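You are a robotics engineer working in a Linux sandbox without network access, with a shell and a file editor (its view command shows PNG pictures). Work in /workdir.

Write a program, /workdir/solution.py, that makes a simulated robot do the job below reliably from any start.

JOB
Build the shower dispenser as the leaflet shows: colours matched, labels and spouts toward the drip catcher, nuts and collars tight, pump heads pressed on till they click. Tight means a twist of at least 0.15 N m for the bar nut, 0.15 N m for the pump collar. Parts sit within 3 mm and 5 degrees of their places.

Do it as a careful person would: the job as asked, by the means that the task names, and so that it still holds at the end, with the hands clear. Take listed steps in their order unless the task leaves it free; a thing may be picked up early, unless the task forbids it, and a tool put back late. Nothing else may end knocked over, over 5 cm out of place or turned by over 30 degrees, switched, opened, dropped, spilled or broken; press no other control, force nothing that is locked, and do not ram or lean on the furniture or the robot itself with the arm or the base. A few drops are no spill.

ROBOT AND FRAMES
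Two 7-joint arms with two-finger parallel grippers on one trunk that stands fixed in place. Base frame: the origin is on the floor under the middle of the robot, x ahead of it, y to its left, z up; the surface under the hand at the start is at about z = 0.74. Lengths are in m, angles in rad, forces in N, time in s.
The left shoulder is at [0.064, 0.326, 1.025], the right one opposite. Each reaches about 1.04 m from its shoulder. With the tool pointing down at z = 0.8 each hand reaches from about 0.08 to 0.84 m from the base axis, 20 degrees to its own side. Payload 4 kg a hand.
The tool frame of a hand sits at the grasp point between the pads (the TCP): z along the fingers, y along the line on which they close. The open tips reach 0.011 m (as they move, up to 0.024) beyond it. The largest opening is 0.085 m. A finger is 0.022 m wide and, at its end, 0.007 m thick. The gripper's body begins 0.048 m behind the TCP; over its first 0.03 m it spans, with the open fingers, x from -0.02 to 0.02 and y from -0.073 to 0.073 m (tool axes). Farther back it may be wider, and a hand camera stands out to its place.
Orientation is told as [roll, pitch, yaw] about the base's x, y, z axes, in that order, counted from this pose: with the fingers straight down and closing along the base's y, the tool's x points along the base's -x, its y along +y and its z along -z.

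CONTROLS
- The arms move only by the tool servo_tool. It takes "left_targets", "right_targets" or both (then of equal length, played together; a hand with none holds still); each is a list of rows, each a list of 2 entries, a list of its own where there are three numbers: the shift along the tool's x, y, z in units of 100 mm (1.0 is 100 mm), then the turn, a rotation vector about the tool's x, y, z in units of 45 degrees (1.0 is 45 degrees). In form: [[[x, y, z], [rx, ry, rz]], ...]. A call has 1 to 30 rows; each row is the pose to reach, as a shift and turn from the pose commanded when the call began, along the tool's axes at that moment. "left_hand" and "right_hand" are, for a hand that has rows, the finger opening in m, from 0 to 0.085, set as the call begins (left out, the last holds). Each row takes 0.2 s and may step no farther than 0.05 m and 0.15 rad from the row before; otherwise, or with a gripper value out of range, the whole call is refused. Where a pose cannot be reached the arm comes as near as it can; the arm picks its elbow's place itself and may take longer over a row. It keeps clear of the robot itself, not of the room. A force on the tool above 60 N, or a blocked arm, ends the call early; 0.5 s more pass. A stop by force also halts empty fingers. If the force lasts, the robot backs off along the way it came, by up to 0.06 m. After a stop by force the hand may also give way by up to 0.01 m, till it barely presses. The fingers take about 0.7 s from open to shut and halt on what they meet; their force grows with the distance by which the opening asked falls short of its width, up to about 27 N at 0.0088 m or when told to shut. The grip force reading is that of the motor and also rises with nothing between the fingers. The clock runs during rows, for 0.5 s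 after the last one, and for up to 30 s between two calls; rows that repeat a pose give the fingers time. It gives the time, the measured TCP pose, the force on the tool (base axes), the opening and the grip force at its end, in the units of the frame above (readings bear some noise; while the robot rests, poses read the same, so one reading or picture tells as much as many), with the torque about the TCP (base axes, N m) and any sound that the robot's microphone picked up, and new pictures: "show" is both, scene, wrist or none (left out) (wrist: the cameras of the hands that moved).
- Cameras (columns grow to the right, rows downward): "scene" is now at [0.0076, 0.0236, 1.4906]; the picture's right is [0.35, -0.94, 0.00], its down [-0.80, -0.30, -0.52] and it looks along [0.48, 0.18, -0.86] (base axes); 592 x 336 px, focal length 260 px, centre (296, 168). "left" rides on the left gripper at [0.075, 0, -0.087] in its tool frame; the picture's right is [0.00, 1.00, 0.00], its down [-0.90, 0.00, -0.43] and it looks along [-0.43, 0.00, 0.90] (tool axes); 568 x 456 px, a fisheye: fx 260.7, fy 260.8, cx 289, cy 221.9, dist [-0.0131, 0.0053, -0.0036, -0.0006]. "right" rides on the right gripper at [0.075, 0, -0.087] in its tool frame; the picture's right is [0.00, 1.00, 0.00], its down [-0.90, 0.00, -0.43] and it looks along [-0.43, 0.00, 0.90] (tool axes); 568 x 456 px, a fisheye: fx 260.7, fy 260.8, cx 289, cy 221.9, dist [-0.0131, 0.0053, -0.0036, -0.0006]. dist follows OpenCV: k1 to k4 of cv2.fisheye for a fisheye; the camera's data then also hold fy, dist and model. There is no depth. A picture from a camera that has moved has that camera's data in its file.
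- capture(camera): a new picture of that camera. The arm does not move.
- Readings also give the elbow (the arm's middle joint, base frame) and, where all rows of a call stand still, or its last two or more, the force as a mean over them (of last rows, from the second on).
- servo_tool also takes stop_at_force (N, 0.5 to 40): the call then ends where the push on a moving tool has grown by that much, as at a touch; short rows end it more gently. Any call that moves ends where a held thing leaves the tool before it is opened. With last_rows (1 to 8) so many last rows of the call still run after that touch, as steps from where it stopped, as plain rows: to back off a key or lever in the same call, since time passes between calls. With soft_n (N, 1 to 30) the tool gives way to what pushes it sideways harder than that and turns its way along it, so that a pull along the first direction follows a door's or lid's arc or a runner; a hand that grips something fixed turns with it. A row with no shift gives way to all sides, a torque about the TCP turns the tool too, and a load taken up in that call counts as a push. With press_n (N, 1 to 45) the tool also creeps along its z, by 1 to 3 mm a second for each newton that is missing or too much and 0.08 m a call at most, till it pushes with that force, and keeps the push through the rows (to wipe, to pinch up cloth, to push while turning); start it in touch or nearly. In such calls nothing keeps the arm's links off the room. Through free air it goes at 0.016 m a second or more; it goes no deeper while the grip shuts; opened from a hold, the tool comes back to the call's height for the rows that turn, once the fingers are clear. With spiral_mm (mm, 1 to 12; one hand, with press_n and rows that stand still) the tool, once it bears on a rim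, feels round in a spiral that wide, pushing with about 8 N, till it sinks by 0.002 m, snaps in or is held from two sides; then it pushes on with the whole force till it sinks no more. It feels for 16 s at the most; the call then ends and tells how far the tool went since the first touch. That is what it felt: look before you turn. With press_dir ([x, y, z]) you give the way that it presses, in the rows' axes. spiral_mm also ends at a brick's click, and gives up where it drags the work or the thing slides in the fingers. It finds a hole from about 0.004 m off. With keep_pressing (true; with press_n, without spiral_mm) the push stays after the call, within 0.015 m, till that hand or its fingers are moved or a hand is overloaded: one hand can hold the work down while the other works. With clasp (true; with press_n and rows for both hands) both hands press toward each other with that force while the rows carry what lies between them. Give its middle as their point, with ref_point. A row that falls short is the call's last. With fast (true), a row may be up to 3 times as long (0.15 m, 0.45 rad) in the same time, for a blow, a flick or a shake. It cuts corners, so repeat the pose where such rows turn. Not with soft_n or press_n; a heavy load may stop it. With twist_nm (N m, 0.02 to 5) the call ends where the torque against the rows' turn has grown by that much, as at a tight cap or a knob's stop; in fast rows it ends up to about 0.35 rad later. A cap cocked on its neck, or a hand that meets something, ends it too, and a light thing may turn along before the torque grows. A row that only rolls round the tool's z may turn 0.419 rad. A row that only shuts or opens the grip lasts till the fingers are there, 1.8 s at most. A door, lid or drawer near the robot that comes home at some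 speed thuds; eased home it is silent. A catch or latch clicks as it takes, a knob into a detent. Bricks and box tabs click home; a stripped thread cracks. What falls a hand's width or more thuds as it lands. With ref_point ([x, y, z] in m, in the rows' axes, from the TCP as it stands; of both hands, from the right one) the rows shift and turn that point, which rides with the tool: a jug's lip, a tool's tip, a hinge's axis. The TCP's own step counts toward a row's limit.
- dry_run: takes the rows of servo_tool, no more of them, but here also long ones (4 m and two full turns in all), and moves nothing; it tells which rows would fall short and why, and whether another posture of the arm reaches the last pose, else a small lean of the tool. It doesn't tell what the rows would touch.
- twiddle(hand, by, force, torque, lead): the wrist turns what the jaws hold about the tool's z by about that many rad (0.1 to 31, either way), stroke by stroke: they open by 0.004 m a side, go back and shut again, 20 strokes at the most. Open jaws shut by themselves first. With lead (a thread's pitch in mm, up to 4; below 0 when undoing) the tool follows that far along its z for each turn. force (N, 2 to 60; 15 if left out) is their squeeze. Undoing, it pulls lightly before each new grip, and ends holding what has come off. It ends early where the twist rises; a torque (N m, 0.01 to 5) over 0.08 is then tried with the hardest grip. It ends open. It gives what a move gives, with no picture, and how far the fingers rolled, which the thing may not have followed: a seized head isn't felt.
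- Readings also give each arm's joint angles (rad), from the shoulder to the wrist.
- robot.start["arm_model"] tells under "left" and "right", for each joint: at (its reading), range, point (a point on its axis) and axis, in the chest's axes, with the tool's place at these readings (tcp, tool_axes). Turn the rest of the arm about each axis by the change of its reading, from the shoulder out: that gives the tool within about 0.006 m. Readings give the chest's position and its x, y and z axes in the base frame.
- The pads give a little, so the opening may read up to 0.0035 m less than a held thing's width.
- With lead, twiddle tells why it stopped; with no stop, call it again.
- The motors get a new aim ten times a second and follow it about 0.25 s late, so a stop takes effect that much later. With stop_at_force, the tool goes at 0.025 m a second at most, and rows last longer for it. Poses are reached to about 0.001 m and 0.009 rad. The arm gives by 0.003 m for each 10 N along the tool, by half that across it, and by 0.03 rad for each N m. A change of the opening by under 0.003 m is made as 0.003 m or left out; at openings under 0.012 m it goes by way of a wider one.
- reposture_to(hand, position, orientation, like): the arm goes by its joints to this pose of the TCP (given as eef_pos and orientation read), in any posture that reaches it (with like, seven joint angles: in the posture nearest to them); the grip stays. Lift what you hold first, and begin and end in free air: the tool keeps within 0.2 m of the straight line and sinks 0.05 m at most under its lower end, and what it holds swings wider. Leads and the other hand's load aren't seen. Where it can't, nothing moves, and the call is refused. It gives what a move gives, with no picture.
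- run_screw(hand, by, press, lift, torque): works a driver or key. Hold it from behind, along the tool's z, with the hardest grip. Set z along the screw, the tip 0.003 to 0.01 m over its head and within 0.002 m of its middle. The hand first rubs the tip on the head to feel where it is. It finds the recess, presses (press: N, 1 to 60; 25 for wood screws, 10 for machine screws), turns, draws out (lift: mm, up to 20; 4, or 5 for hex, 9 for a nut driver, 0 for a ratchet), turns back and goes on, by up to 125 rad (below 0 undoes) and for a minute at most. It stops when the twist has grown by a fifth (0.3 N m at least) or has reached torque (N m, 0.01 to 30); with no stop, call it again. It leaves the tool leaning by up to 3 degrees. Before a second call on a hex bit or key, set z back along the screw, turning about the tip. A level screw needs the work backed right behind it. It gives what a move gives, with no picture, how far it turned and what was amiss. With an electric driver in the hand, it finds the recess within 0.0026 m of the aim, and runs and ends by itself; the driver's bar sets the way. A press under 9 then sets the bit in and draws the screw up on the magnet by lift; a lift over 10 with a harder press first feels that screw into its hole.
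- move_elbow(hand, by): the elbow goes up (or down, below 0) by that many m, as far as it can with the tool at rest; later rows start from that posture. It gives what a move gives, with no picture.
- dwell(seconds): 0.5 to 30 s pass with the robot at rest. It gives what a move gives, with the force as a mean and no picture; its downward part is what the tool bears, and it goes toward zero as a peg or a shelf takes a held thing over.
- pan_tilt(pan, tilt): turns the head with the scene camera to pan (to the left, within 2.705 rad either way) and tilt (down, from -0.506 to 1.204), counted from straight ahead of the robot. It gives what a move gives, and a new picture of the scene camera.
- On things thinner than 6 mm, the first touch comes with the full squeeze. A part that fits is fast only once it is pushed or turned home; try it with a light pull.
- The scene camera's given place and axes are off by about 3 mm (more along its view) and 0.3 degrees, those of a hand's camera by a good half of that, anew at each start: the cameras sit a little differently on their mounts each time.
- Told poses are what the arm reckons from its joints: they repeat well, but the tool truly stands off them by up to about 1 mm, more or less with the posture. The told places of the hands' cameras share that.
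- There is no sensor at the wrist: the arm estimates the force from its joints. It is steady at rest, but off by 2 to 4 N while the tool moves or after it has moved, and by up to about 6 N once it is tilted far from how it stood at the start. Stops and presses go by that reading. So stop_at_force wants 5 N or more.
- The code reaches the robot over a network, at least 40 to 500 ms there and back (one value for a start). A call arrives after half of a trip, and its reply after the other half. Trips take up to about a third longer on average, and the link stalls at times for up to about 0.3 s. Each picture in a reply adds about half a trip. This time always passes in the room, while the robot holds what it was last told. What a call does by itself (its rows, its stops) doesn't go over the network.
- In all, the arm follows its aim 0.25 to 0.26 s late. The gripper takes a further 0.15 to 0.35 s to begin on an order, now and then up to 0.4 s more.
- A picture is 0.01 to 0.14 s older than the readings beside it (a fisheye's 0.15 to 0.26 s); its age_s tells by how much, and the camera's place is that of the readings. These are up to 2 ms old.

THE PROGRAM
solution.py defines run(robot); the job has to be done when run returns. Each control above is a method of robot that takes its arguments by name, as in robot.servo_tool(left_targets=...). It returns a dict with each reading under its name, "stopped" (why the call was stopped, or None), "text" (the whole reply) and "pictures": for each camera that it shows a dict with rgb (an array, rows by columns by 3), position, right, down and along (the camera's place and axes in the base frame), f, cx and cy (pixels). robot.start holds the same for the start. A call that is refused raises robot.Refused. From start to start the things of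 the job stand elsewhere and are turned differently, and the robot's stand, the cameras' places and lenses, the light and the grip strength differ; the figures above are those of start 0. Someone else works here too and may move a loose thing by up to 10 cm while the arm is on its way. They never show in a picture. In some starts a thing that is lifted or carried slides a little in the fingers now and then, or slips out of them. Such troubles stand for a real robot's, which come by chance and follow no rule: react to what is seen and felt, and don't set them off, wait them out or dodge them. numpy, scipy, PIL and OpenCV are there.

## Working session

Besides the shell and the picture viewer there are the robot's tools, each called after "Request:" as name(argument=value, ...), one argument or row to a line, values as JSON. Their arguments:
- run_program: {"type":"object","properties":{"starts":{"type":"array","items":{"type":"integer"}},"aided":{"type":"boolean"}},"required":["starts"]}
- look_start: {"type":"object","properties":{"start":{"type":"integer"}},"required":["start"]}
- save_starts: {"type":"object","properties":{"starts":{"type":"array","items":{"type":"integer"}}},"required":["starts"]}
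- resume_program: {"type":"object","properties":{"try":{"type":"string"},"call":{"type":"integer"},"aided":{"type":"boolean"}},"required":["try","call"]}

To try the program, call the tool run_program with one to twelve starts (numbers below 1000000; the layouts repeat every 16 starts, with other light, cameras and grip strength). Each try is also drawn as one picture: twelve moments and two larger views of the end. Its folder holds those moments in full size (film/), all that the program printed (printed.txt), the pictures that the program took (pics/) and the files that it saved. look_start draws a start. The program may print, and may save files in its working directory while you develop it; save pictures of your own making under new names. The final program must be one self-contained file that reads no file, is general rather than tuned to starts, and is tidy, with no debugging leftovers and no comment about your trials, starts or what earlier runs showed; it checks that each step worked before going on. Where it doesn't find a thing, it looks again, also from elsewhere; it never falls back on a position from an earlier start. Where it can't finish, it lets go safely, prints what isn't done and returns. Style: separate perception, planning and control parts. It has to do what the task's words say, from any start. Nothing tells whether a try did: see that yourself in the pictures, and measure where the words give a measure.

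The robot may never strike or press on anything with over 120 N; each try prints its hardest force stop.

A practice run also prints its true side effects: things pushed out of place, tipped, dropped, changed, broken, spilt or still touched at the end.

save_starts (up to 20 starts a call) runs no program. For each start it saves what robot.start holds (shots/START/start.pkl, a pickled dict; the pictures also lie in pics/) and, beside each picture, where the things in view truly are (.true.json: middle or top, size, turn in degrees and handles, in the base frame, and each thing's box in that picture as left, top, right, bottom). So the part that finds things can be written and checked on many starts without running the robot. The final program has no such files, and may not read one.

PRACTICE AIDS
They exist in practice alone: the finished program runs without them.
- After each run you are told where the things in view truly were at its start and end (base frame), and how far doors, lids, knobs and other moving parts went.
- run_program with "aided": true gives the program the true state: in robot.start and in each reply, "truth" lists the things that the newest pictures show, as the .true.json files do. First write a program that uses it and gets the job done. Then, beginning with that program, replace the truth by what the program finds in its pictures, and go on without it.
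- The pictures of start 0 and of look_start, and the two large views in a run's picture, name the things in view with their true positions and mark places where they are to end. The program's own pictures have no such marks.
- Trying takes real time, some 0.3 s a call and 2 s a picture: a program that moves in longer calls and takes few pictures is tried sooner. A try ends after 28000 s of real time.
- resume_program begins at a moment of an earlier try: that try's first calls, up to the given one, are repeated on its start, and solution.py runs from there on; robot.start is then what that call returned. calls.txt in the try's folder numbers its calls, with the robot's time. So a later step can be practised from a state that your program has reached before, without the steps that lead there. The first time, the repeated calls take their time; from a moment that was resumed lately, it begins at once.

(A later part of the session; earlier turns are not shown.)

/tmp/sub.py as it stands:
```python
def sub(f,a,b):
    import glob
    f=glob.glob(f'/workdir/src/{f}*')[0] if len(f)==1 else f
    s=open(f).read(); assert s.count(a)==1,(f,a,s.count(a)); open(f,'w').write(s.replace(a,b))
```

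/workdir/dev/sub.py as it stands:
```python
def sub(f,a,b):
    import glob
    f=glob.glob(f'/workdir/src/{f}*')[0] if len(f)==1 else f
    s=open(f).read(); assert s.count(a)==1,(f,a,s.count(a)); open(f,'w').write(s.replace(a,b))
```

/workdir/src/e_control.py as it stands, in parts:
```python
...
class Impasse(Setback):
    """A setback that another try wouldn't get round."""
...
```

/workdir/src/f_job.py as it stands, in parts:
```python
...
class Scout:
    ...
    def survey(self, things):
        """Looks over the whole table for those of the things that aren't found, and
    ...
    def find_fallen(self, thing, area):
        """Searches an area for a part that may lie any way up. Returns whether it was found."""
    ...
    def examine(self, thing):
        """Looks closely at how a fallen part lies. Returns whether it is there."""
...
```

```bash
cd /workdir; cat > /tmp/e6.py <<'E'
from sub import sub
sub('f','''            thing.strayed = True
            for area in (np.clip([centre - 0.19, centre + 0.19], *bounds), bounds):
                if self.find_fallen(thing, area):
                    return
            thing.pose, thing.fallen = None, False
        try:
            self.survey([thing])
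        except Impasse:
            thing.pose = last
            raise
''','''            thing.strayed = True
            if self.find_fallen(thing, np.clip([centre - 0.19, centre + 0.19], *bounds)):
                return
            thing.pose, thing.fallen, thing.hunts = None, False, thing.hunts + 1
            if thing.hunts > 3:
                raise Impasse(f"the {thing.kind.name} is lost")
            if self.find_fallen(thing, bounds):
                return
            thing.pose, thing.fallen = None, False
        self.survey([thing])
        if thing.strayed:
            self.examine(thing)
''')
sub('b','''    strayed: bool = False   # whether it may also be far from its pose
''','''    strayed: bool = False   # whether it may also be far from its pose
    hunts: int = 0          # how often the whole table has been searched for it
''')
E
dev/py /tmp/e6.py; cat dev/extra_inject.py; cat dev/rs; grep -n "def find_again" -A28 src/f_job.py
```

```text
import dataclasses
RNG = None; PENDING = [False]; DONE = set()
_travel = Carrier.travel
def travel(self, goal, **options):
    if self.load and PENDING[0] and goal is not None:
        PENDING[0] = False
        here = self.arm.commanded
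        z = max(self.scene.planner().relief.cruise_height(self.bulk(), here, goal), goal.position[2])
        share = RNG.uniform(-0.35, 0.9)
        if share < 0:
            a, b, s = np.r_[here.position, here[1:]], np.r_[here.position[:2], z, here[1:]], 0.6 + 1.6 * share
        else:
            self.move(here.at_height(z))
            a, b, s = np.r_[here.position[:2], z, here[1:]], np.r_[goal.position[:2], z, goal[1:]], share
        p = a + s * (b - a); self.move(Hand(p[:3], *p[3:]))
        q = p + (b - p) * min(1, 0.16 / (np.linalg.norm((b - p)[:3]) + 1e-6)) * (1 if share > 0 else .1)
        say(f'DROP {self.load.thing.kind.name} share {share:.2f} at', p[:3])
        self.arm.move(Hand(q[:3], *q[3:]), opening=min(self.load.span + 0.012, .085))
        self.arm.move(self.arm.commanded.at_height(z)); self.move(opening=0.0, hold=4)
    return _travel(self, goal, **options)
Carrier.travel = travel
def _build(self):
    global RNG
    right = Arm(self.robot, "right")
    right.move(right.hand.at_height(max(right.hand.position[2], 1.15)))
    right.move(right.hand.at((0.25, -0.58, 1.15)))
    self.carrier.untangle()
    steps = leaflet(self.scout.find_everything())
    RNG = np.random.default_rng(int(self.scene.stand.position[0] * 1e7))
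    for k in STEPS:
        step = steps[k]; PENDING[0] = k in DROPPED
        try:
            persist(self.install, step, tries=7)
            self.scene.fitted(self.part, step); say('RESULT ok', step)
        except Setback as e:
            say('RESULT FAILED', step, e)
            if self.carrier.load:
                try: self.carrier.put_back()
                except Setback: self.carrier.load = None
            if self.part in self.scene.loose: self.part.kind = dataclasses.replace(self.part.kind)
        self.begin_step()
    self.steps = []
Builder.build0 = _build
#!/bin/bash
# recovery summary
grep -v -E "   (at|in hand|seat|inserted|measured|sits True|picked|screwed|pressed|not sighted|searched True|found) |STEP|slipped out|set down for a|mount|servo_tool (snap|click)|twiddle" runs/$1/log.txt | sed -E 's/ +/ /g; s/ [0-9]+s\]/]/; s/Trying again: /TA /; s/ cpu [0-9]+//; s/blind False //; s/(0\.[0-9]{3})[0-9]/\1/g; s/tcp in thing//' | awk '/RESULT ok/ && !d {next} /DROP|TA|fallen/ {d=1} /RESULT/ {d=0} {print}' | cut -c1-${2:-170}
176:    def find_again(self, thing):
177-        """Looks for a thing round its last place, upright or fallen, then everywhere."""
178-        last = thing.pose
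179-        if last is not None and not thing.fallen:
180-            centre, span = thing.position, 0.13 + thing.shape.radius
181-            views = self.views_over(places_round(self.reach, centre, 0.07), 0.99)
182-            self.take_stock(views, centre - span, centre + span, [thing])
183-        elif thing.fallen and not thing.strayed and self.examine(thing):
184-            return
185-        if last is not None and thing.kind.rescue and (thing.fallen or thing.pose is None):
186-            centre, bounds = carry(last, thing.shape.middle)[:2], self.scene.bounds()
187-            thing.strayed = True
188-            if self.find_fallen(thing, np.clip([centre - 0.19, centre + 0.19], *bounds)):
189-                return
190-            thing.pose, thing.fallen, thing.hunts = None, False, thing.hunts + 1
191-            if thing.hunts > 3:
192-                raise Impasse(f"the {thing.kind.name} is lost")
193-            if self.find_fallen(thing, bounds):
194-                return
195-            thing.pose, thing.fallen = None, False
196-        self.survey([thing])
197-        if thing.strayed:
198-            self.examine(thing)
199-
200-    def search(self, thing, views, area, floors, knots, guesses=()):
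201-        """The fits of a fallen part among the known things, the best first."""
202-        planner, rescue = self.scene.planner(but=thing), thing.kind.rescue
203-
204-        def possible(pose):
```

```bash
cd /workdir; cat > /tmp/e7.py <<'E'
from sub import sub
sub('f','''        self.survey([thing])
        if thing.strayed:
''','''        try:
            self.survey([thing])
        except Impasse:
            thing.pose = last
            raise
        if thing.strayed:
''')
E
dev/py /tmp/e7.py; { echo "STEPS = (1,2,3,4,5,10,11,12,16,17,18); DROPPED = (5,17,18)"; cat dev/extra_inject.py; } > dev/extra.py; dev/build
```

```text
(no output)
```

Request:
run_program(
  starts=[102,108,105,115],
  aided=true,
)

```text
start 102: the program ran to its end; ended at 1246 s after 341 calls; force stops 0; side effects: pd head0 is still touched; picture: runs/030_start102/film.png
truly, at the start (base frame, m): dispenser stand middle [0.484, 0.226, 0.804], turned 11.0 degrees; drip catcher middle [0.467, 0.542, 0.753], turned -86.0 degrees; locking bar middle [0.393, 0.537, 0.76], turned -86.0 degrees; shampoo flask middle [0.563, 0.464, 0.808], turned -86.0 degrees; marker ring middle [0.376, -0.073, 0.748], turned -87.0 degrees; pump core middle [0.591, -0.02, 0.812], turned -87.0 degrees; conditioner flask middle [0.551, 0.634, 0.808], turned -86.0 degrees; marker ring middle [0.38, -0.137, 0.748], turned -87.0 degrees; pump core middle [0.595, -0.09, 0.812], turned -87.0 degrees; shower gel flask middle [0.557, 0.549, 0.808], turned -86.0 degrees; marker ring middle [0.372, -0.008, 0.748], turned -87.0 degrees; pump core middle [0.599, -0.16, 0.812], turned -87.0 degrees; bar nut middle [0.383, -0.2, 0.75], turned -87.0 degrees; bar nut middle [0.448,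 -0.197, 0.75], turned -87.0 degrees; pump collar middle [0.437, -0.004, 0.753], turned -87.0 degrees; pump head middle [0.506, -0.033, 0.755], turned -87.0 degrees
truly, at the end (base frame, m): dispenser stand middle [0.484, 0.226, 0.804], turned 11.0 degrees; drip catcher middle [0.467, 0.542, 0.753], turned -86.0 degrees; locking bar middle [0.48, 0.252, 0.853], turned -169.0 degrees; shampoo flask middle [0.409, 0.239, 0.816], turned 11.0 degrees; marker ring middle [0.375, -0.07, 0.748], turned -86.0 degrees; pump core middle [0.41, 0.239, 0.844], turned -80.0 degrees; conditioner flask middle [0.48, 0.252, 0.816], turned 11.0 degrees; marker ring middle [0.379, -0.135, 0.748], turned -86.0 degrees; pump core middle [0.481, 0.253, 0.844], turned -92.0 degrees; shower gel flask middle [0.551, 0.265, 0.816], turned 10.0 degrees; marker ring middle [0.37, -0.005, 0.748], turned -86.0 degrees; pump core middle [0.55, 0.265, 0.844], turned -49.0 degrees; bar nut middle [0.383, -0.198, 0.75], turned -86.0 degrees; bar nut middle [0.359, 0.23, 0.863], turned 1.0 degrees; pump collar middle [0.435, -0.001, 0.753], turned -86.0 degrees; pump head middle [0.467, -0.044, 1.002], turned 114.0 degrees
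While withdrawing: the arm fell short.

start 108: the program ran to its end; ended at 1869 s after 553 calls; force stops 0; side effects: none; picture: runs/030_start108/film.png
truly, at the start (base frame, m): dispenser stand middle [0.5, 0.219, 0.804], turned 83.0 degrees; drip catcher middle [0.419, 0.548, 0.753], turned -90.0 degrees; locking bar middle [0.344, 0.548, 0.76], turned -90.0 degrees; shampoo flask middle [0.509, 0.463, 0.808], turned -90.0 degrees; marker ring middle [0.335, -0.054, 0.748], turned -93.0 degrees; pump core middle [0.555, -0.024, 0.812], turned -93.0 degrees; conditioner flask middle [0.509, 0.633, 0.808], turned -90.0 degrees; marker ring middle [0.332, -0.119, 0.748], turned -93.0 degrees; pump core middle [0.551, -0.094, 0.812], turned -93.0 degrees; shower gel flask middle [0.509, 0.548, 0.808], turned -90.0 degrees; marker ring middle [0.338, 0.011, 0.748], turned -93.0 degrees; pump core middle [0.548, -0.164, 0.812], turned -93.0 degrees; bar nut middle [0.329, -0.182, 0.75], turned -93.0 degrees; bar nut middle [0.394, -0.185, 0.75], turned -93.0 degrees; pump collar middle [0.403, 0.008, 0.753], turned -93.0 degrees; pump head middle [0.469, -0.028, 0.755], turned -93.0 degrees
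truly, at the end (base frame, m): dispenser stand middle [0.5, 0.219, 0.804], turned 83.0 degrees; drip catcher middle [0.419, 0.548, 0.753], turned -90.0 degrees; locking bar middle [0.472, 0.222, 0.853], turned 83.0 degrees; shampoo flask middle [0.465, 0.15, 0.816], turned 83.0 degrees; marker ring middle [0.338, -0.046, 0.748], turned -92.0 degrees; pump core middle [0.464, 0.15, 0.844], turned -82.0 degrees; conditioner flask middle [0.474, 0.221, 0.816], turned 83.0 degrees; marker ring middle [0.336, -0.111, 0.748], turned -92.0 degrees; pump core middle [0.474, 0.221, 0.844], turned -67.0 degrees; shower gel flask middle [0.482, 0.293, 0.816], turned 83.0 degrees; marker ring middle [0.34, 0.019, 0.748], turned -92.0 degrees; pump core middle [0.481, 0.293, 0.844], turned -52.0 degrees; bar nut middle [0.458, 0.101, 0.863], turned -89.0 degrees; bar nut middle [0.364, -0.204, 0.752], turned -127.0 degrees; pump collar middle [0.405, 0.016, 0.753], turned -92.0 degrees; pump head middle [0.484, 0.148, 0.91], turned 83.0 degrees

start 105: the program ran to its end; ended at 1737 s after 581 calls; force stops 0; side effects: none; picture: runs/030_start105/film.png
truly, at the start (base frame, m): dispenser stand middle [0.448, 0.266, 0.804], turned -128.0 degrees; drip catcher middle [0.415, 0.57, 0.753], turned -90.0 degrees; locking bar middle [0.34, 0.57, 0.76], turned -90.0 degrees; shampoo flask middle [0.505, 0.485, 0.808], turned -90.0 degrees; marker ring middle [0.327, -0.02, 0.748], turned -90.0 degrees; pump core middle [0.545, 0.02, 0.812], turned -90.0 degrees; conditioner flask middle [0.505, 0.655, 0.808], turned -90.0 degrees; marker ring middle [0.327, -0.085, 0.748], turned -90.0 degrees; pump core middle [0.545, -0.05, 0.812], turned -90.0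 degrees; shower gel flask middle [0.505, 0.57, 0.808], turned -90.0 degrees; marker ring middle [0.327, 0.045, 0.748], turned -90.0 degrees; pump core middle [0.545, -0.12, 0.812], turned -90.0 degrees; bar nut middle [0.327, -0.148, 0.75], turned -90.0 degrees; bar nut middle [0.392, -0.148, 0.75], turned -90.0 degrees; pump collar middle [0.392, 0.045, 0.753], turned -90.0 degrees; pump head middle [0.46, 0.012, 0.755], turned -90.0 degrees
truly, at the end (base frame, m): dispenser stand middle [0.448, 0.266, 0.804], turned -128.0 degrees; drip catcher middle [0.415, 0.57, 0.753], turned -90.0 degrees; locking bar middle [0.469, 0.25, 0.853], turned -128.0 degrees; shampoo flask middle [0.514, 0.307, 0.816], turned -128.0 degrees; marker ring middle [0.326, -0.018, 0.748], turned -89.0 degrees; pump core middle [0.513, 0.308, 0.844], turned -68.0 degrees; conditioner flask middle [0.47, 0.25, 0.816], turned -128.0 degrees; marker ring middle [0.326, -0.083, 0.748], turned -89.0 degrees; pump core middle [0.47, 0.251, 0.844], turned -53.0 degrees; shower gel flask middle [0.426, 0.193, 0.816], turned -128.0 degrees; marker ring middle [0.325, 0.047, 0.748], turned -89.0 degrees; pump core middle [0.425, 0.193, 0.844], turned -69.0 degrees; bar nut middle [0.544, 0.345, 0.863], turned 167.0 degrees; bar nut middle [0.392, -0.145, 0.75], turned -89.0 degrees; pump collar middle [0.39, 0.048, 0.753], turned -89.0 degrees; pump head middle [0.498, 0.32, 0.909], turned -128.0 degrees

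start 115: the program ran to its end; ended at 1774 s after 552 calls; force stops 0; side effects: none; picture: runs/030_start115/film.png
truly, at the start (base frame, m): dispenser stand middle [0.449, 0.211, 0.804], turned 44.0 degrees; drip catcher middle [0.407, 0.554, 0.753], turned 92.0 degrees; locking bar middle [0.34, 0.52, 0.76], turned -90.0 degrees; shampoo flask middle [0.505, 0.435, 0.808], turned -90.0 degrees; marker ring middle [0.336, -0.056, 0.748], turned -90.0 degrees; pump core middle [0.554, -0.015, 0.812], turned -90.0 degrees; conditioner flask middle [0.505, 0.605, 0.808], turned -90.0 degrees; marker ring middle [0.336, -0.121, 0.748], turned -90.0 degrees; pump core middle [0.554, -0.085, 0.812], turned -90.0 degrees; shower gel flask middle [0.505, 0.52, 0.808], turned -90.0 degrees; marker ring middle [0.336, 0.009, 0.748], turned -90.0 degrees; pump core middle [0.554, -0.155, 0.812], turned -90.0 degrees; bar nut middle [0.336, -0.184, 0.75], turned -90.0 degrees; bar nut middle [0.401, -0.184, 0.75], turned -90.0 degrees; pump collar middle [0.401, 0.009, 0.753], turned -90.0 degrees; pump head middle [0.469, -0.024, 0.755], turned -90.0 degrees
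truly, at the end (base frame, m): dispenser stand middle [0.449, 0.211, 0.804], turned 44.0 degrees; drip catcher middle [0.407, 0.554, 0.753], turned 92.0 degrees; locking bar middle [0.43, 0.23, 0.853], turned -136.0 degrees; shampoo flask middle [0.378, 0.179, 0.816], turned 44.0 degrees; marker ring middle [0.34, -0.062, 0.748], turned -91.0 degrees; pump core middle [0.379, 0.178, 0.844], turned -92.0 degrees; conditioner flask middle [0.43, 0.231, 0.816], turned 45.0 degrees; marker ring middle [0.334, -0.117, 0.748], turned -89.0 degrees; pump core middle [0.431, 0.23, 0.844], turned -60.0 degrees; shower gel flask middle [0.482, 0.28, 0.816], turned 44.0 degrees; marker ring middle [0.332, 0.013, 0.748], turned -89.0 degrees; pump core middle [0.483, 0.28, 0.844], turned -46.0 degrees; bar nut middle [0.342, 0.145, 0.863], turned 28.0 degrees; bar nut middle [0.4, -0.179, 0.75], turned -89.0 degrees; pump collar middle [0.397, 0.014, 0.753], turned -89.0 degrees; pump head middle [0.393, 0.164, 0.909], turned 43.0 degrees
```

```bash
cd /workdir; for s in 102 108 105 115; do echo == $s; dev/rs 030_start$s 190; done; grep -h -A1 "snap" runs/030*/log.txt | grep -v "^--" | cut -c1-100
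```

```text
== 102
[109] DROP nut share -0.11 at [ 0.448 -0.195 0.831]
[121] fallen? 9 nut ['[ 0.45 -0.194 0.751] tilt 6 score 0.87 seen 2.99'] [([0.383, -0.2, 0.75], 0), ([0.449, -0.196, 0.75], 0)]
[136] fallen? 4 nut ['[ 0.45 -0.195 0.751] tilt 0 score 0.82 seen 2.99'] [([0.383, -0.2, 0.75], 0), ([0.449, -0.196, 0.75], 0)]
[160] RESULT ok nut
[185] ~ servo_tool None stopped in row 5 (left hand): the held thing left the tool; the commanded pose is now the measured one 0.0
[252] DROP pump head share 0.23 at [0.517 0.020 0.924]
[264] fallen? 9 pump head ['[0.527 0.119 0.755] tilt 172 score 0.69 seen 1.98', '[0.52 0.084 0.756] tilt 172 score 0.47 seen 1.98'] [([0.527, 0.119, 0.752], 180)]
[279] fallen? 4 pump head ['[0.528 0.119 0.753] tilt 175 score 0.71 seen 1.98', '[0.522 0.081 0.749] tilt 174 score 0.46 seen 1.98'] [([0.527, 0.119, 0.752], 180)]
[283] grasp cost 26.9 span 0.064 slack 0.012  [ -5.8 -20.1 3.6]
[293] put down at [0.583 0.514 0.760] tilt 90 pitch -0.57 F [1.3 2.4 0.9]
[309] fallen? 4 pump head ['[0.558 0.516 0.754] tilt 92 score 0.54 seen 2.05', '[0.628 0.506 0.761] tilt 109 score 0.37 seen 1.54'] [([0.556, 0.515, 0.753], 90)]
[312] grasp cost 13.4 span 0.064 slack 0.020  [-12.3 -18.2 22.3]
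TA something is in the hand's way.
TA the arm fell short.
TA the arm fell short.
TA the arm fell short.
[323] RESULT FAILED pump head the arm fell short
TA the arm fell short.
TA the arm fell short.
TA the arm fell short.
TA the arm fell short.
TA the arm fell short.
TA the arm fell short.
[340] RESULT FAILED pump head the arm fell short
While withdrawing: the arm fell short.
[341] END
== 108
[123] DROP nut share -0.18 at [ 0.330 -0.182 0.815]
[135] fallen? 9 nut ['[ 0.33 -0.182 0.751] tilt 3 score 0.89 seen 2.99', '[ 0.484 -0.158 0.76 ] tilt 162 score 0.64 seen 2.05'] [([0.33, -0.182, 0.75], 0), ([0.394, -0.185, 0.75], 0)]
[150] fallen? 4 nut ['[ 0.331 -0.182 0.751] tilt 0 score 0.81 seen 2.99'] [([0.33, -0.182, 0.75], 0), ([0.394, -0.185, 0.75], 0)]
[174] RESULT ok nut
TA the pump head isn't where it was.
TA the pump head isn't where it was.
[257] fallen? 4 pump head ['[ 0.47 -0.027 0.755] tilt 4 score 0.69 seen 1.70', '[ 0.503 -0.013 0.753] tilt 1 score 0.45 seen 1.70'] [([0.469, -0.028, 0.755], 3)]
[277] RESULT ok pump head
TA the pump head isn't where it was.
TA the pump head isn't where it was.
[306] fallen? 4 pump head ['[ 0.467 -0.091 0.756] tilt 12 score 0.69 seen 1.64', '[ 0.5 -0.082 0.75 ] tilt 10 score 0.42 seen 1.68'] [([0.484, 0.148, 0.91], 2)]
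[315] DROP pump head share 0.04 at [ 0.482 -0.081 0.956]
[316] ~ servo_tool thud None -0.2
[327] fallen? 9 pump head ['[ 0.503 -0.003 0.756] tilt 171 score 0.62 seen 1.98', '[0.622 0.09 0.75 ] tilt 88 score 0.44 seen 2.01'] [([0.484, 0.148, 0.91], 2)]
[340] fallen? 4 pump head ['[ 0.504 -0.003 0.756] tilt 177 score 0.64 seen 2.00', '[0.484 0.029 0.754] tilt 178 score 0.47 seen 1.88'] [([0.484, 0.148, 0.91], 2)]
[344] grasp cost 25.6 span 0.064 slack 0.020  [ 5.3 -20.1 1.8]
[354] put down at [0.497 0.536 0.760] tilt 90 pitch -0.70 F [ 0. 0.9 -0.5]
[370] fallen? 4 pump head ['[0.516 0.514 0.754] tilt 97 score 0.48 seen 2.05'] [([0.484, 0.148, 0.91], 2)]
[373] grasp cost 13.5 span 0.064 slack 0.020  [ 11.3 -18.4 22.3]
[383] put down at [0.493 0.529 0.745 ] tilt 0 pitch -0.70 F [-0.6 0.3 -0.4]
[399] fallen? 4 pump head ['[0.516 0.516 0.752] tilt 19 score 0.60 seen 1.68'] [([0.484, 0.148, 0.91], 2)]
[421] RESULT ok pump head
TA the pump head isn't where it was.
TA the pump head isn't where it was.
[450] fallen? 4 pump head ['[ 0.378 -0.194 0.76 ] tilt 175 score 0.44 seen 1.95', '[ 0.402 -0.166 0.759] tilt 174 score 0.43 seen 1.87'] [([0.484, 0.148, 0.91], 1)]
[453] grasp cost 26.3 span 0.064 slack 0.020  [ 5.8 -20.1 1.5]
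TA the fingers missed the pump head.
[473] fallen? 4 pump head ['[ 0.363 -0.208 0.759] tilt 179 score 0.48 seen 1.87', '[ 0.395 -0.207 0.758] tilt 179 score 0.48 seen 1.90'] [([0.484, 0.148, 0.91], 1)]
[476] grasp cost 28.4 span 0.064 slack 0.020  [ 5.8 -20.1 1.5]
TA the fingers missed the pump head.
[496] fallen? 4 pump head ['[ 0.341 -0.212 0.759] tilt 176 score 0.53 seen 1.88', '[ 0.377 -0.211 0.758] tilt 176 score 0.53 seen 1.84'] [([0.484, 0.148, 0.91], 1)]
[499] grasp cost 30.2 span 0.064 slack 0.020  [ 5.8 -20.1 1.5]
TA the fingers missed the pump head.
[519] fallen? 4 pump head ['[ 0.358 -0.211 0.757] tilt 177 score 0.53 seen 1.85', '[ 0.321 -0.212 0.758] tilt 177 score 0.51 seen 1.83'] [([0.484, 0.148, 0.91], 1)]
[522] grasp cost 34.1 span 0.064 slack 0.020  [ 2.8 -20.1 -1.2]
TA the fingers missed the pump head.
[542] fallen? 4 pump head ['[ 0.345 -0.21 0.758] tilt 178 score 0.54 seen 1.85', '[ 0.382 -0.209 0.758] tilt 178 score 0.51 seen 1.93'] [([0.484, 0.148, 0.91], 1)]
[545] grasp cost 33.4 span 0.024 slack 0.020  [ 0. 4.6 -7.1]
[549] DROP pump head share -0.33 at [ 0.367 -0.201 0.79 ]
[553] END
== 105
[104] DROP nut share 0.62 at [0.419 0.144 0.918]
[116] fallen? 9 nut ['[0.453 0.22 0.861] tilt 2 score 0.76 seen 2.99', '[0.605 0.118 0.76 ] tilt 100 score 0.49 seen 1.97'] [([0.454, 0.218, 0.863], 180), ([0.392, -0.148, 0.75], 0)]
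[120] fallen? 4 nut ['[0.453 0.22 0.861] tilt 1 score 0.68 seen 2.99'] [([0.454, 0.218, 0.863], 180)]
[123] grasp cost 24.7 span 0.024 slack 0.020  [ 3.6 -6.6 -14.7]
[133] put down at [0.507 0.599 0.759] tilt 90 pitch 0.99 F [-1.6 -1.3 2.3]
[149] fallen? 4 nut ['[0.501 0.603 0.756] tilt 91 score 0.62 seen 3.10'] [([0.502, 0.603, 0.756], 90)]
[152] grasp cost 12.8 span 0.024 slack 0.020  [ 6.2 -10.7 22.9]
[162] put down at [0.503 0.499 0.747 ] tilt 0 pitch -0.70 F [-2.4 -0.2 2.2]
[178] fallen? 4 nut ['[0.503 0.5 0.751] tilt 1 score 0.86 seen 2.99'] [([0.504, 0.5, 0.75], 0)]
[202] RESULT ok nut
[285] DROP pump head share 0.03 at [ 0.476 -0.039 0.956]
[286] ~ servo_tool thud None 3.1
[297] fallen? 9 pump head ['[0.483 0.066 0.757] tilt 171 score 0.64 seen 1.98', '[0.521 0.064 0.762] tilt 171 score 0.52 seen 1.95'] [([0.498, 0.32, 0.909], 1)]
[312] fallen? 4 pump head ['[0.483 0.065 0.756] tilt 176 score 0.70 seen 1.97', '[0.522 0.058 0.757] tilt 178 score 0.56 seen 1.73'] [([0.498, 0.32, 0.909], 1)]
[315] grasp cost 31.1 span 0.024 slack 0.020  [ 0. 0. -4.5]
[325] put down at [0.521 0.579 0.768 ] tilt 180 pitch -0.00 F [-2.2 -0.3 4.1]
[341] fallen? 4 pump head ['[0.573 0.551 0.755] tilt 104 score 0.37 seen 1.40'] [([0.498, 0.32, 0.909], 1)]
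[344] grasp cost 14.4 span 0.064 slack 0.020  [ 20.3 -17. 22.7]
TA the fingers missed the pump head.
[364] fallen? 4 pump head [] [([0.498, 0.32, 0.909], 1)]
[364] searched False fallen True tilt 90
[371] fallen? 6 pump head ['[0.478 0.645 0.757] tilt 174 score 0.69 seen 2.00', '[0.607 0.431 0.757] tilt 94 score 0.50 seen 1.81'] [([0.498, 0.32, 0.909], 1)]
[386] fallen? 4 pump head ['[0.478 0.646 0.757] tilt 173 score 0.61 seen 1.98'] [([0.498, 0.32, 0.909], 1)]
[389] grasp cost 28.1 span 0.064 slack 0.006  [ -5.8 -20.1 -0.1]
[399] put down at [0.515 0.514 0.759] tilt 90 pitch -0.57 F [-1. 0.8 2.7]
[415] fallen? 4 pump head ['[0.509 0.541 0.754] tilt 92 score 0.54 seen 2.03'] [([0.498, 0.32, 0.909], 1)]
[418] grasp cost 13.3 span 0.064 slack 0.020  [-11.3 -18.4 22.3]
[428] put down at [0.522 0.492 0.745 ] tilt 0 pitch -0.70 F [-1.7 -0.5 2.3]
[441] fallen? 4 pump head ['[0.5 0.504 0.752] tilt 16 score 0.67 seen 1.70', '[0.535 0.487 0.758] tilt 8 score 0.41 seen 1.64'] [([0.498, 0.32, 0.909], 1)]
[461] RESULT ok pump head
[473] DROP pump head share 0.83 at [0.384 0.180 0.944]
[485] fallen? 9 pump head ['[0.369 0.219 0.766] tilt 170 score 0.63 seen 1.98', '[0.416 0.239 0.754] tilt 91 score 0.63 seen 1.18'] [([0.498, 0.32, 0.909], 1)]
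[500] fallen? 4 pump head ['[0.369 0.219 0.767] tilt 171 score 0.61 seen 1.98', '[0.397 0.245 0.761] tilt 171 score 0.49 seen 1.97'] [([0.498, 0.32, 0.909], 1)]
TA there was no room to grasp the pump head.
[516] fallen? 4 pump head ['[0.369 0.219 0.767] tilt 171 score 0.61 seen 1.98', '[0.397 0.245 0.76 ] tilt 171 score 0.49 seen 1.98'] [([0.498, 0.32, 0.909], 1)]
TA there was no room to grasp the pump head.
[532] fallen? 4 pump head ['[0.369 0.219 0.767] tilt 171 score 0.61 seen 1.98', '[0.397 0.245 0.761] tilt 171 score 0.48 seen 1.98'] [([0.498, 0.32, 0.909], 1)]
TA there was no room to grasp the pump head.
[548] fallen? 4 pump head ['[0.369 0.219 0.767] tilt 171 score 0.59 seen 1.98', '[0.397 0.245 0.76 ] tilt 171 score 0.49 seen 1.98'] [([0.498, 0.32, 0.909], 1)]
TA there was no room to grasp the pump head.
[564] fallen? 4 pump head ['[0.369 0.219 0.767] tilt 171 score 0.60 seen 1.98', '[0.397 0.246 0.761] tilt 171 score 0.47 seen 1.98'] [([0.498, 0.32, 0.909], 1)]
TA there was no room to grasp the pump head.
[580] fallen? 4 pump head ['[0.369 0.219 0.767] tilt 172 score 0.63 seen 1.98', '[0.397 0.245 0.761] tilt 171 score 0.50 seen 1.98'] [([0.498, 0.32, 0.909], 1)]
[580] RESULT FAILED pump head there was no room to grasp the pump head
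[581] END
== 115
[107] DROP nut share 0.39 at [ 0.311 -0.062 0.915]
[108] ~ servo_tool thud None -1.8
[116] fallen? 6 nut ['[ 0.334 -0.033 0.748] tilt 3 score 0.83 seen 2.20', '[ 0.344 -0.064 0.754] tilt 151 score 0.77 seen 2.02'] [([0.333, -0.033, 0.75], 180), ([0.401, -0.184, 0.75], 0)]
[131] fallen? 4 nut ['[ 0.334 -0.033 0.747] tilt 1 score 0.86 seen 2.47', '[ 0.343 -0.064 0.752] tilt 163 score 0.63 seen 2.52'] [([0.333, -0.033, 0.75], 180), ([0.401, -0.184, 0.75], 0)]
[134] grasp cost 32.4 span 0.024 slack 0.020  [ 0. -7.8 -16.3]
[144] put down at [0.505 0.592 0.758 ] tilt 180 pitch 0.60 F [-0.2 -2.3 -1.1]
[160] fallen? 4 nut ['[0.507 0.593 0.748] tilt 2 score 0.79 seen 2.99'] [([0.506, 0.592, 0.75], 180)]
[163] grasp cost 24.0 span 0.024 slack 0.020  [-7.8 7.8 -9.7]
[173] put down at [0.512 0.522 0.760] tilt 90 pitch -0.57 F [ 2.5 -1.2 -1.7]
[189] fallen? 4 nut ['[0.506 0.524 0.756] tilt 91 score 0.53 seen 3.10'] [([0.505, 0.523, 0.756], 90)]
[192] grasp cost 12.7 span 0.024 slack 0.020  [-8.9 8.9 23. ]
[202] put down at [0.505 0.522 0.747] tilt 0 pitch -0.70 F [ 1.5 -1.3 0.5]
[218] fallen? 4 nut ['[0.508 0.522 0.75 ] tilt 1 score 0.83 seen 2.99'] [([0.507, 0.521, 0.75], 0)]
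[242] RESULT ok nut
[335] DROP pump head share 0.63 at [0.419 0.123 0.967]
[347] fallen? 9 pump head ['[0.472 0.202 0.761] tilt 63 score 0.69 seen 1.68', '[0.324 0.169 0.755] tilt 75 score 0.43 seen 1.55'] [([0.393, 0.164, 0.909], 2)]
[357] fallen? 4 pump head ['[0.472 0.202 0.761] tilt 64 score 0.70 seen 1.68'] [([0.393, 0.164, 0.909], 2)]
TA there was no room to grasp the pump head.
[368] fallen? 4 pump head ['[0.472 0.202 0.761] tilt 64 score 0.69 seen 1.68'] [([0.393, 0.164, 0.909], 2)]
TA there was no room to grasp the pump head.
[379] fallen? 4 pump head ['[0.472 0.202 0.761] tilt 64 score 0.71 seen 1.71'] [([0.393, 0.164, 0.909], 2)]
TA there was no room to grasp the pump head.
[390] fallen? 4 pump head ['[0.472 0.202 0.761] tilt 64 score 0.71 seen 1.67'] [([0.393, 0.164, 0.909], 2)]
TA there was no room to grasp the pump head.
[401] fallen? 4 pump head ['[0.472 0.202 0.761] tilt 64 score 0.69 seen 1.68'] [([0.393, 0.164, 0.909], 2)]
TA there was no room to grasp the pump head.
[412] fallen? 4 pump head ['[0.472 0.202 0.76 ] tilt 64 score 0.69 seen 1.67'] [([0.393, 0.164, 0.909], 2)]
[412] RESULT FAILED pump head there was no room to grasp the pump head
[425] DROP pump head share 0.43 at [0.475 0.113 0.958]
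[437] fallen? 9 pump head ['[0.477 0.317 0.749] tilt 83 score 0.53 seen 1.40', '[0.328 0.431 0.752] tilt 86 score 0.38 seen 1.63'] [([0.393, 0.164, 0.909], 2)]
[452] fallen? 4 pump head [] [([0.393, 0.164, 0.909], 2)]
[452] searched False fallen True tilt 83
[468] fallen? 4 pump head ['[0.334 0.433 0.76 ] tilt 76 score 0.39 seen 1.80'] [([0.393, 0.164, 0.909], 2)]
[468] searched False fallen True tilt 86
[481] fallen? 4 pump head [] [([0.393, 0.164, 0.909], 2)]
[481] searched False fallen True tilt 97
[508] fallen? 27 pump head ['[0.426 0.286 0.751] tilt 97 score 0.39 seen 1.51'] [([0.393, 0.164, 0.909], 2)]
[523] fallen? 4 pump head [] [([0.393, 0.164, 0.909], 2)]
[523] searched False fallen False tilt 97
[551] RESULT FAILED pump head the pump head isn't to be seen
[552] END
[237 908s]    ~ servo_tool snap None 10.5
[238 910s]    pressed -0.4 F [-1.3 -0.6  1. ]
[271 901s]    ~ servo_tool snap None 13.2
[272 901s]    pressed 0.3 F [-2.4  0.6  6.5]
[459 1434s]    ~ servo_tool snap None 15.1
[460 1435s]    pressed 0.1 F [0.8 0.7 4.6]
[275 994s]    ~ servo_tool snap None 12.7
[276 995s]    pressed 0.5 F [ 0.4 -0.7  0.8]
[419 1452s]    ~ servo_tool snap None 11.0
[420 1453s]    pressed 0.2 F [-0.2 -1.6  0.1]
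[321 1106s]    ~ servo_tool snap None 6.9
[322 1107s]    pressed 0.4 F [ 0.6 -1.  -0.8]
```

```bash
cd /workdir && ls && ls dev src runs | head -100 && wc -l src/* && cat dev/build
```

```text
dev
exp
old
pics
runs
shots
solution.py
src
start0
tab.py
dev:
base.py
build
cal.pkl
cal0.py
extra.py
extra_drops.py
extra_inject.py
hooks.py
inhand.pkl
lib.py
mont.py
py
replay.py
rs
show.py
sub.py
sum.py
t_offsets.py
t_survey.py
tape.py
view.py

runs:
002_start1
003_start0
004_start4
005_start4
006_start0
007_start4
008_start4
009_start4
010_start4
011_start4
012_start4
013_start4
014_start4
015_start4
016_start16
016_start17
016_start18
016_start19
016_start20
016_start21
016_start22
016_start23
016_start24
016_start25
016_start26
016_start27
017_start4
018_start4
019_start4
020_start4
021_start1
021_start4
022_start32
022_start33
022_start34
022_start35
022_start37
022_start38
022_start39
022_start40
023_start48
023_start49
023_start50
023_start51
024_start52
024_start53
024_start54
024_start55
024_start56
024_start57
024_start58
024_start59
024_start60
024_start61
024_start62
024_start66
025_start48
025_start52
026_start48
026_start53
026_start56
026_start63
027_start48
027_start53
027_start56
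027_start63
028_start48
028_start56
028_start57
028_start63
029_start100
029_start101
029_start102
029_start103
029_start104
029_start105
   346 src/a_geometry.py
   250 src/b_kit.py
   549 src/c_perception.py
   420 src/d_planning.py
   143 src/e_control.py
   551 src/f_job.py
  2259 total
#!/bin/bash
# dev/build            -> with harness;  dev/build final -> clean;  dev/build RUN CALL -> harness, resuming
cd /workdir
if [ "$1" = final ]; then cat src/[a-f]_*.py > solution.py; exit; fi
R=None; [ -n "$1" ] && R="('/workdir/runs/$1', $2)"
{ cat src/[a-f]_*.py dev/hooks.py; echo "RESUME = $R"; [ -f dev/extra.py ] && cat dev/extra.py; } > solution.py
python3 -c "import solution" 
```

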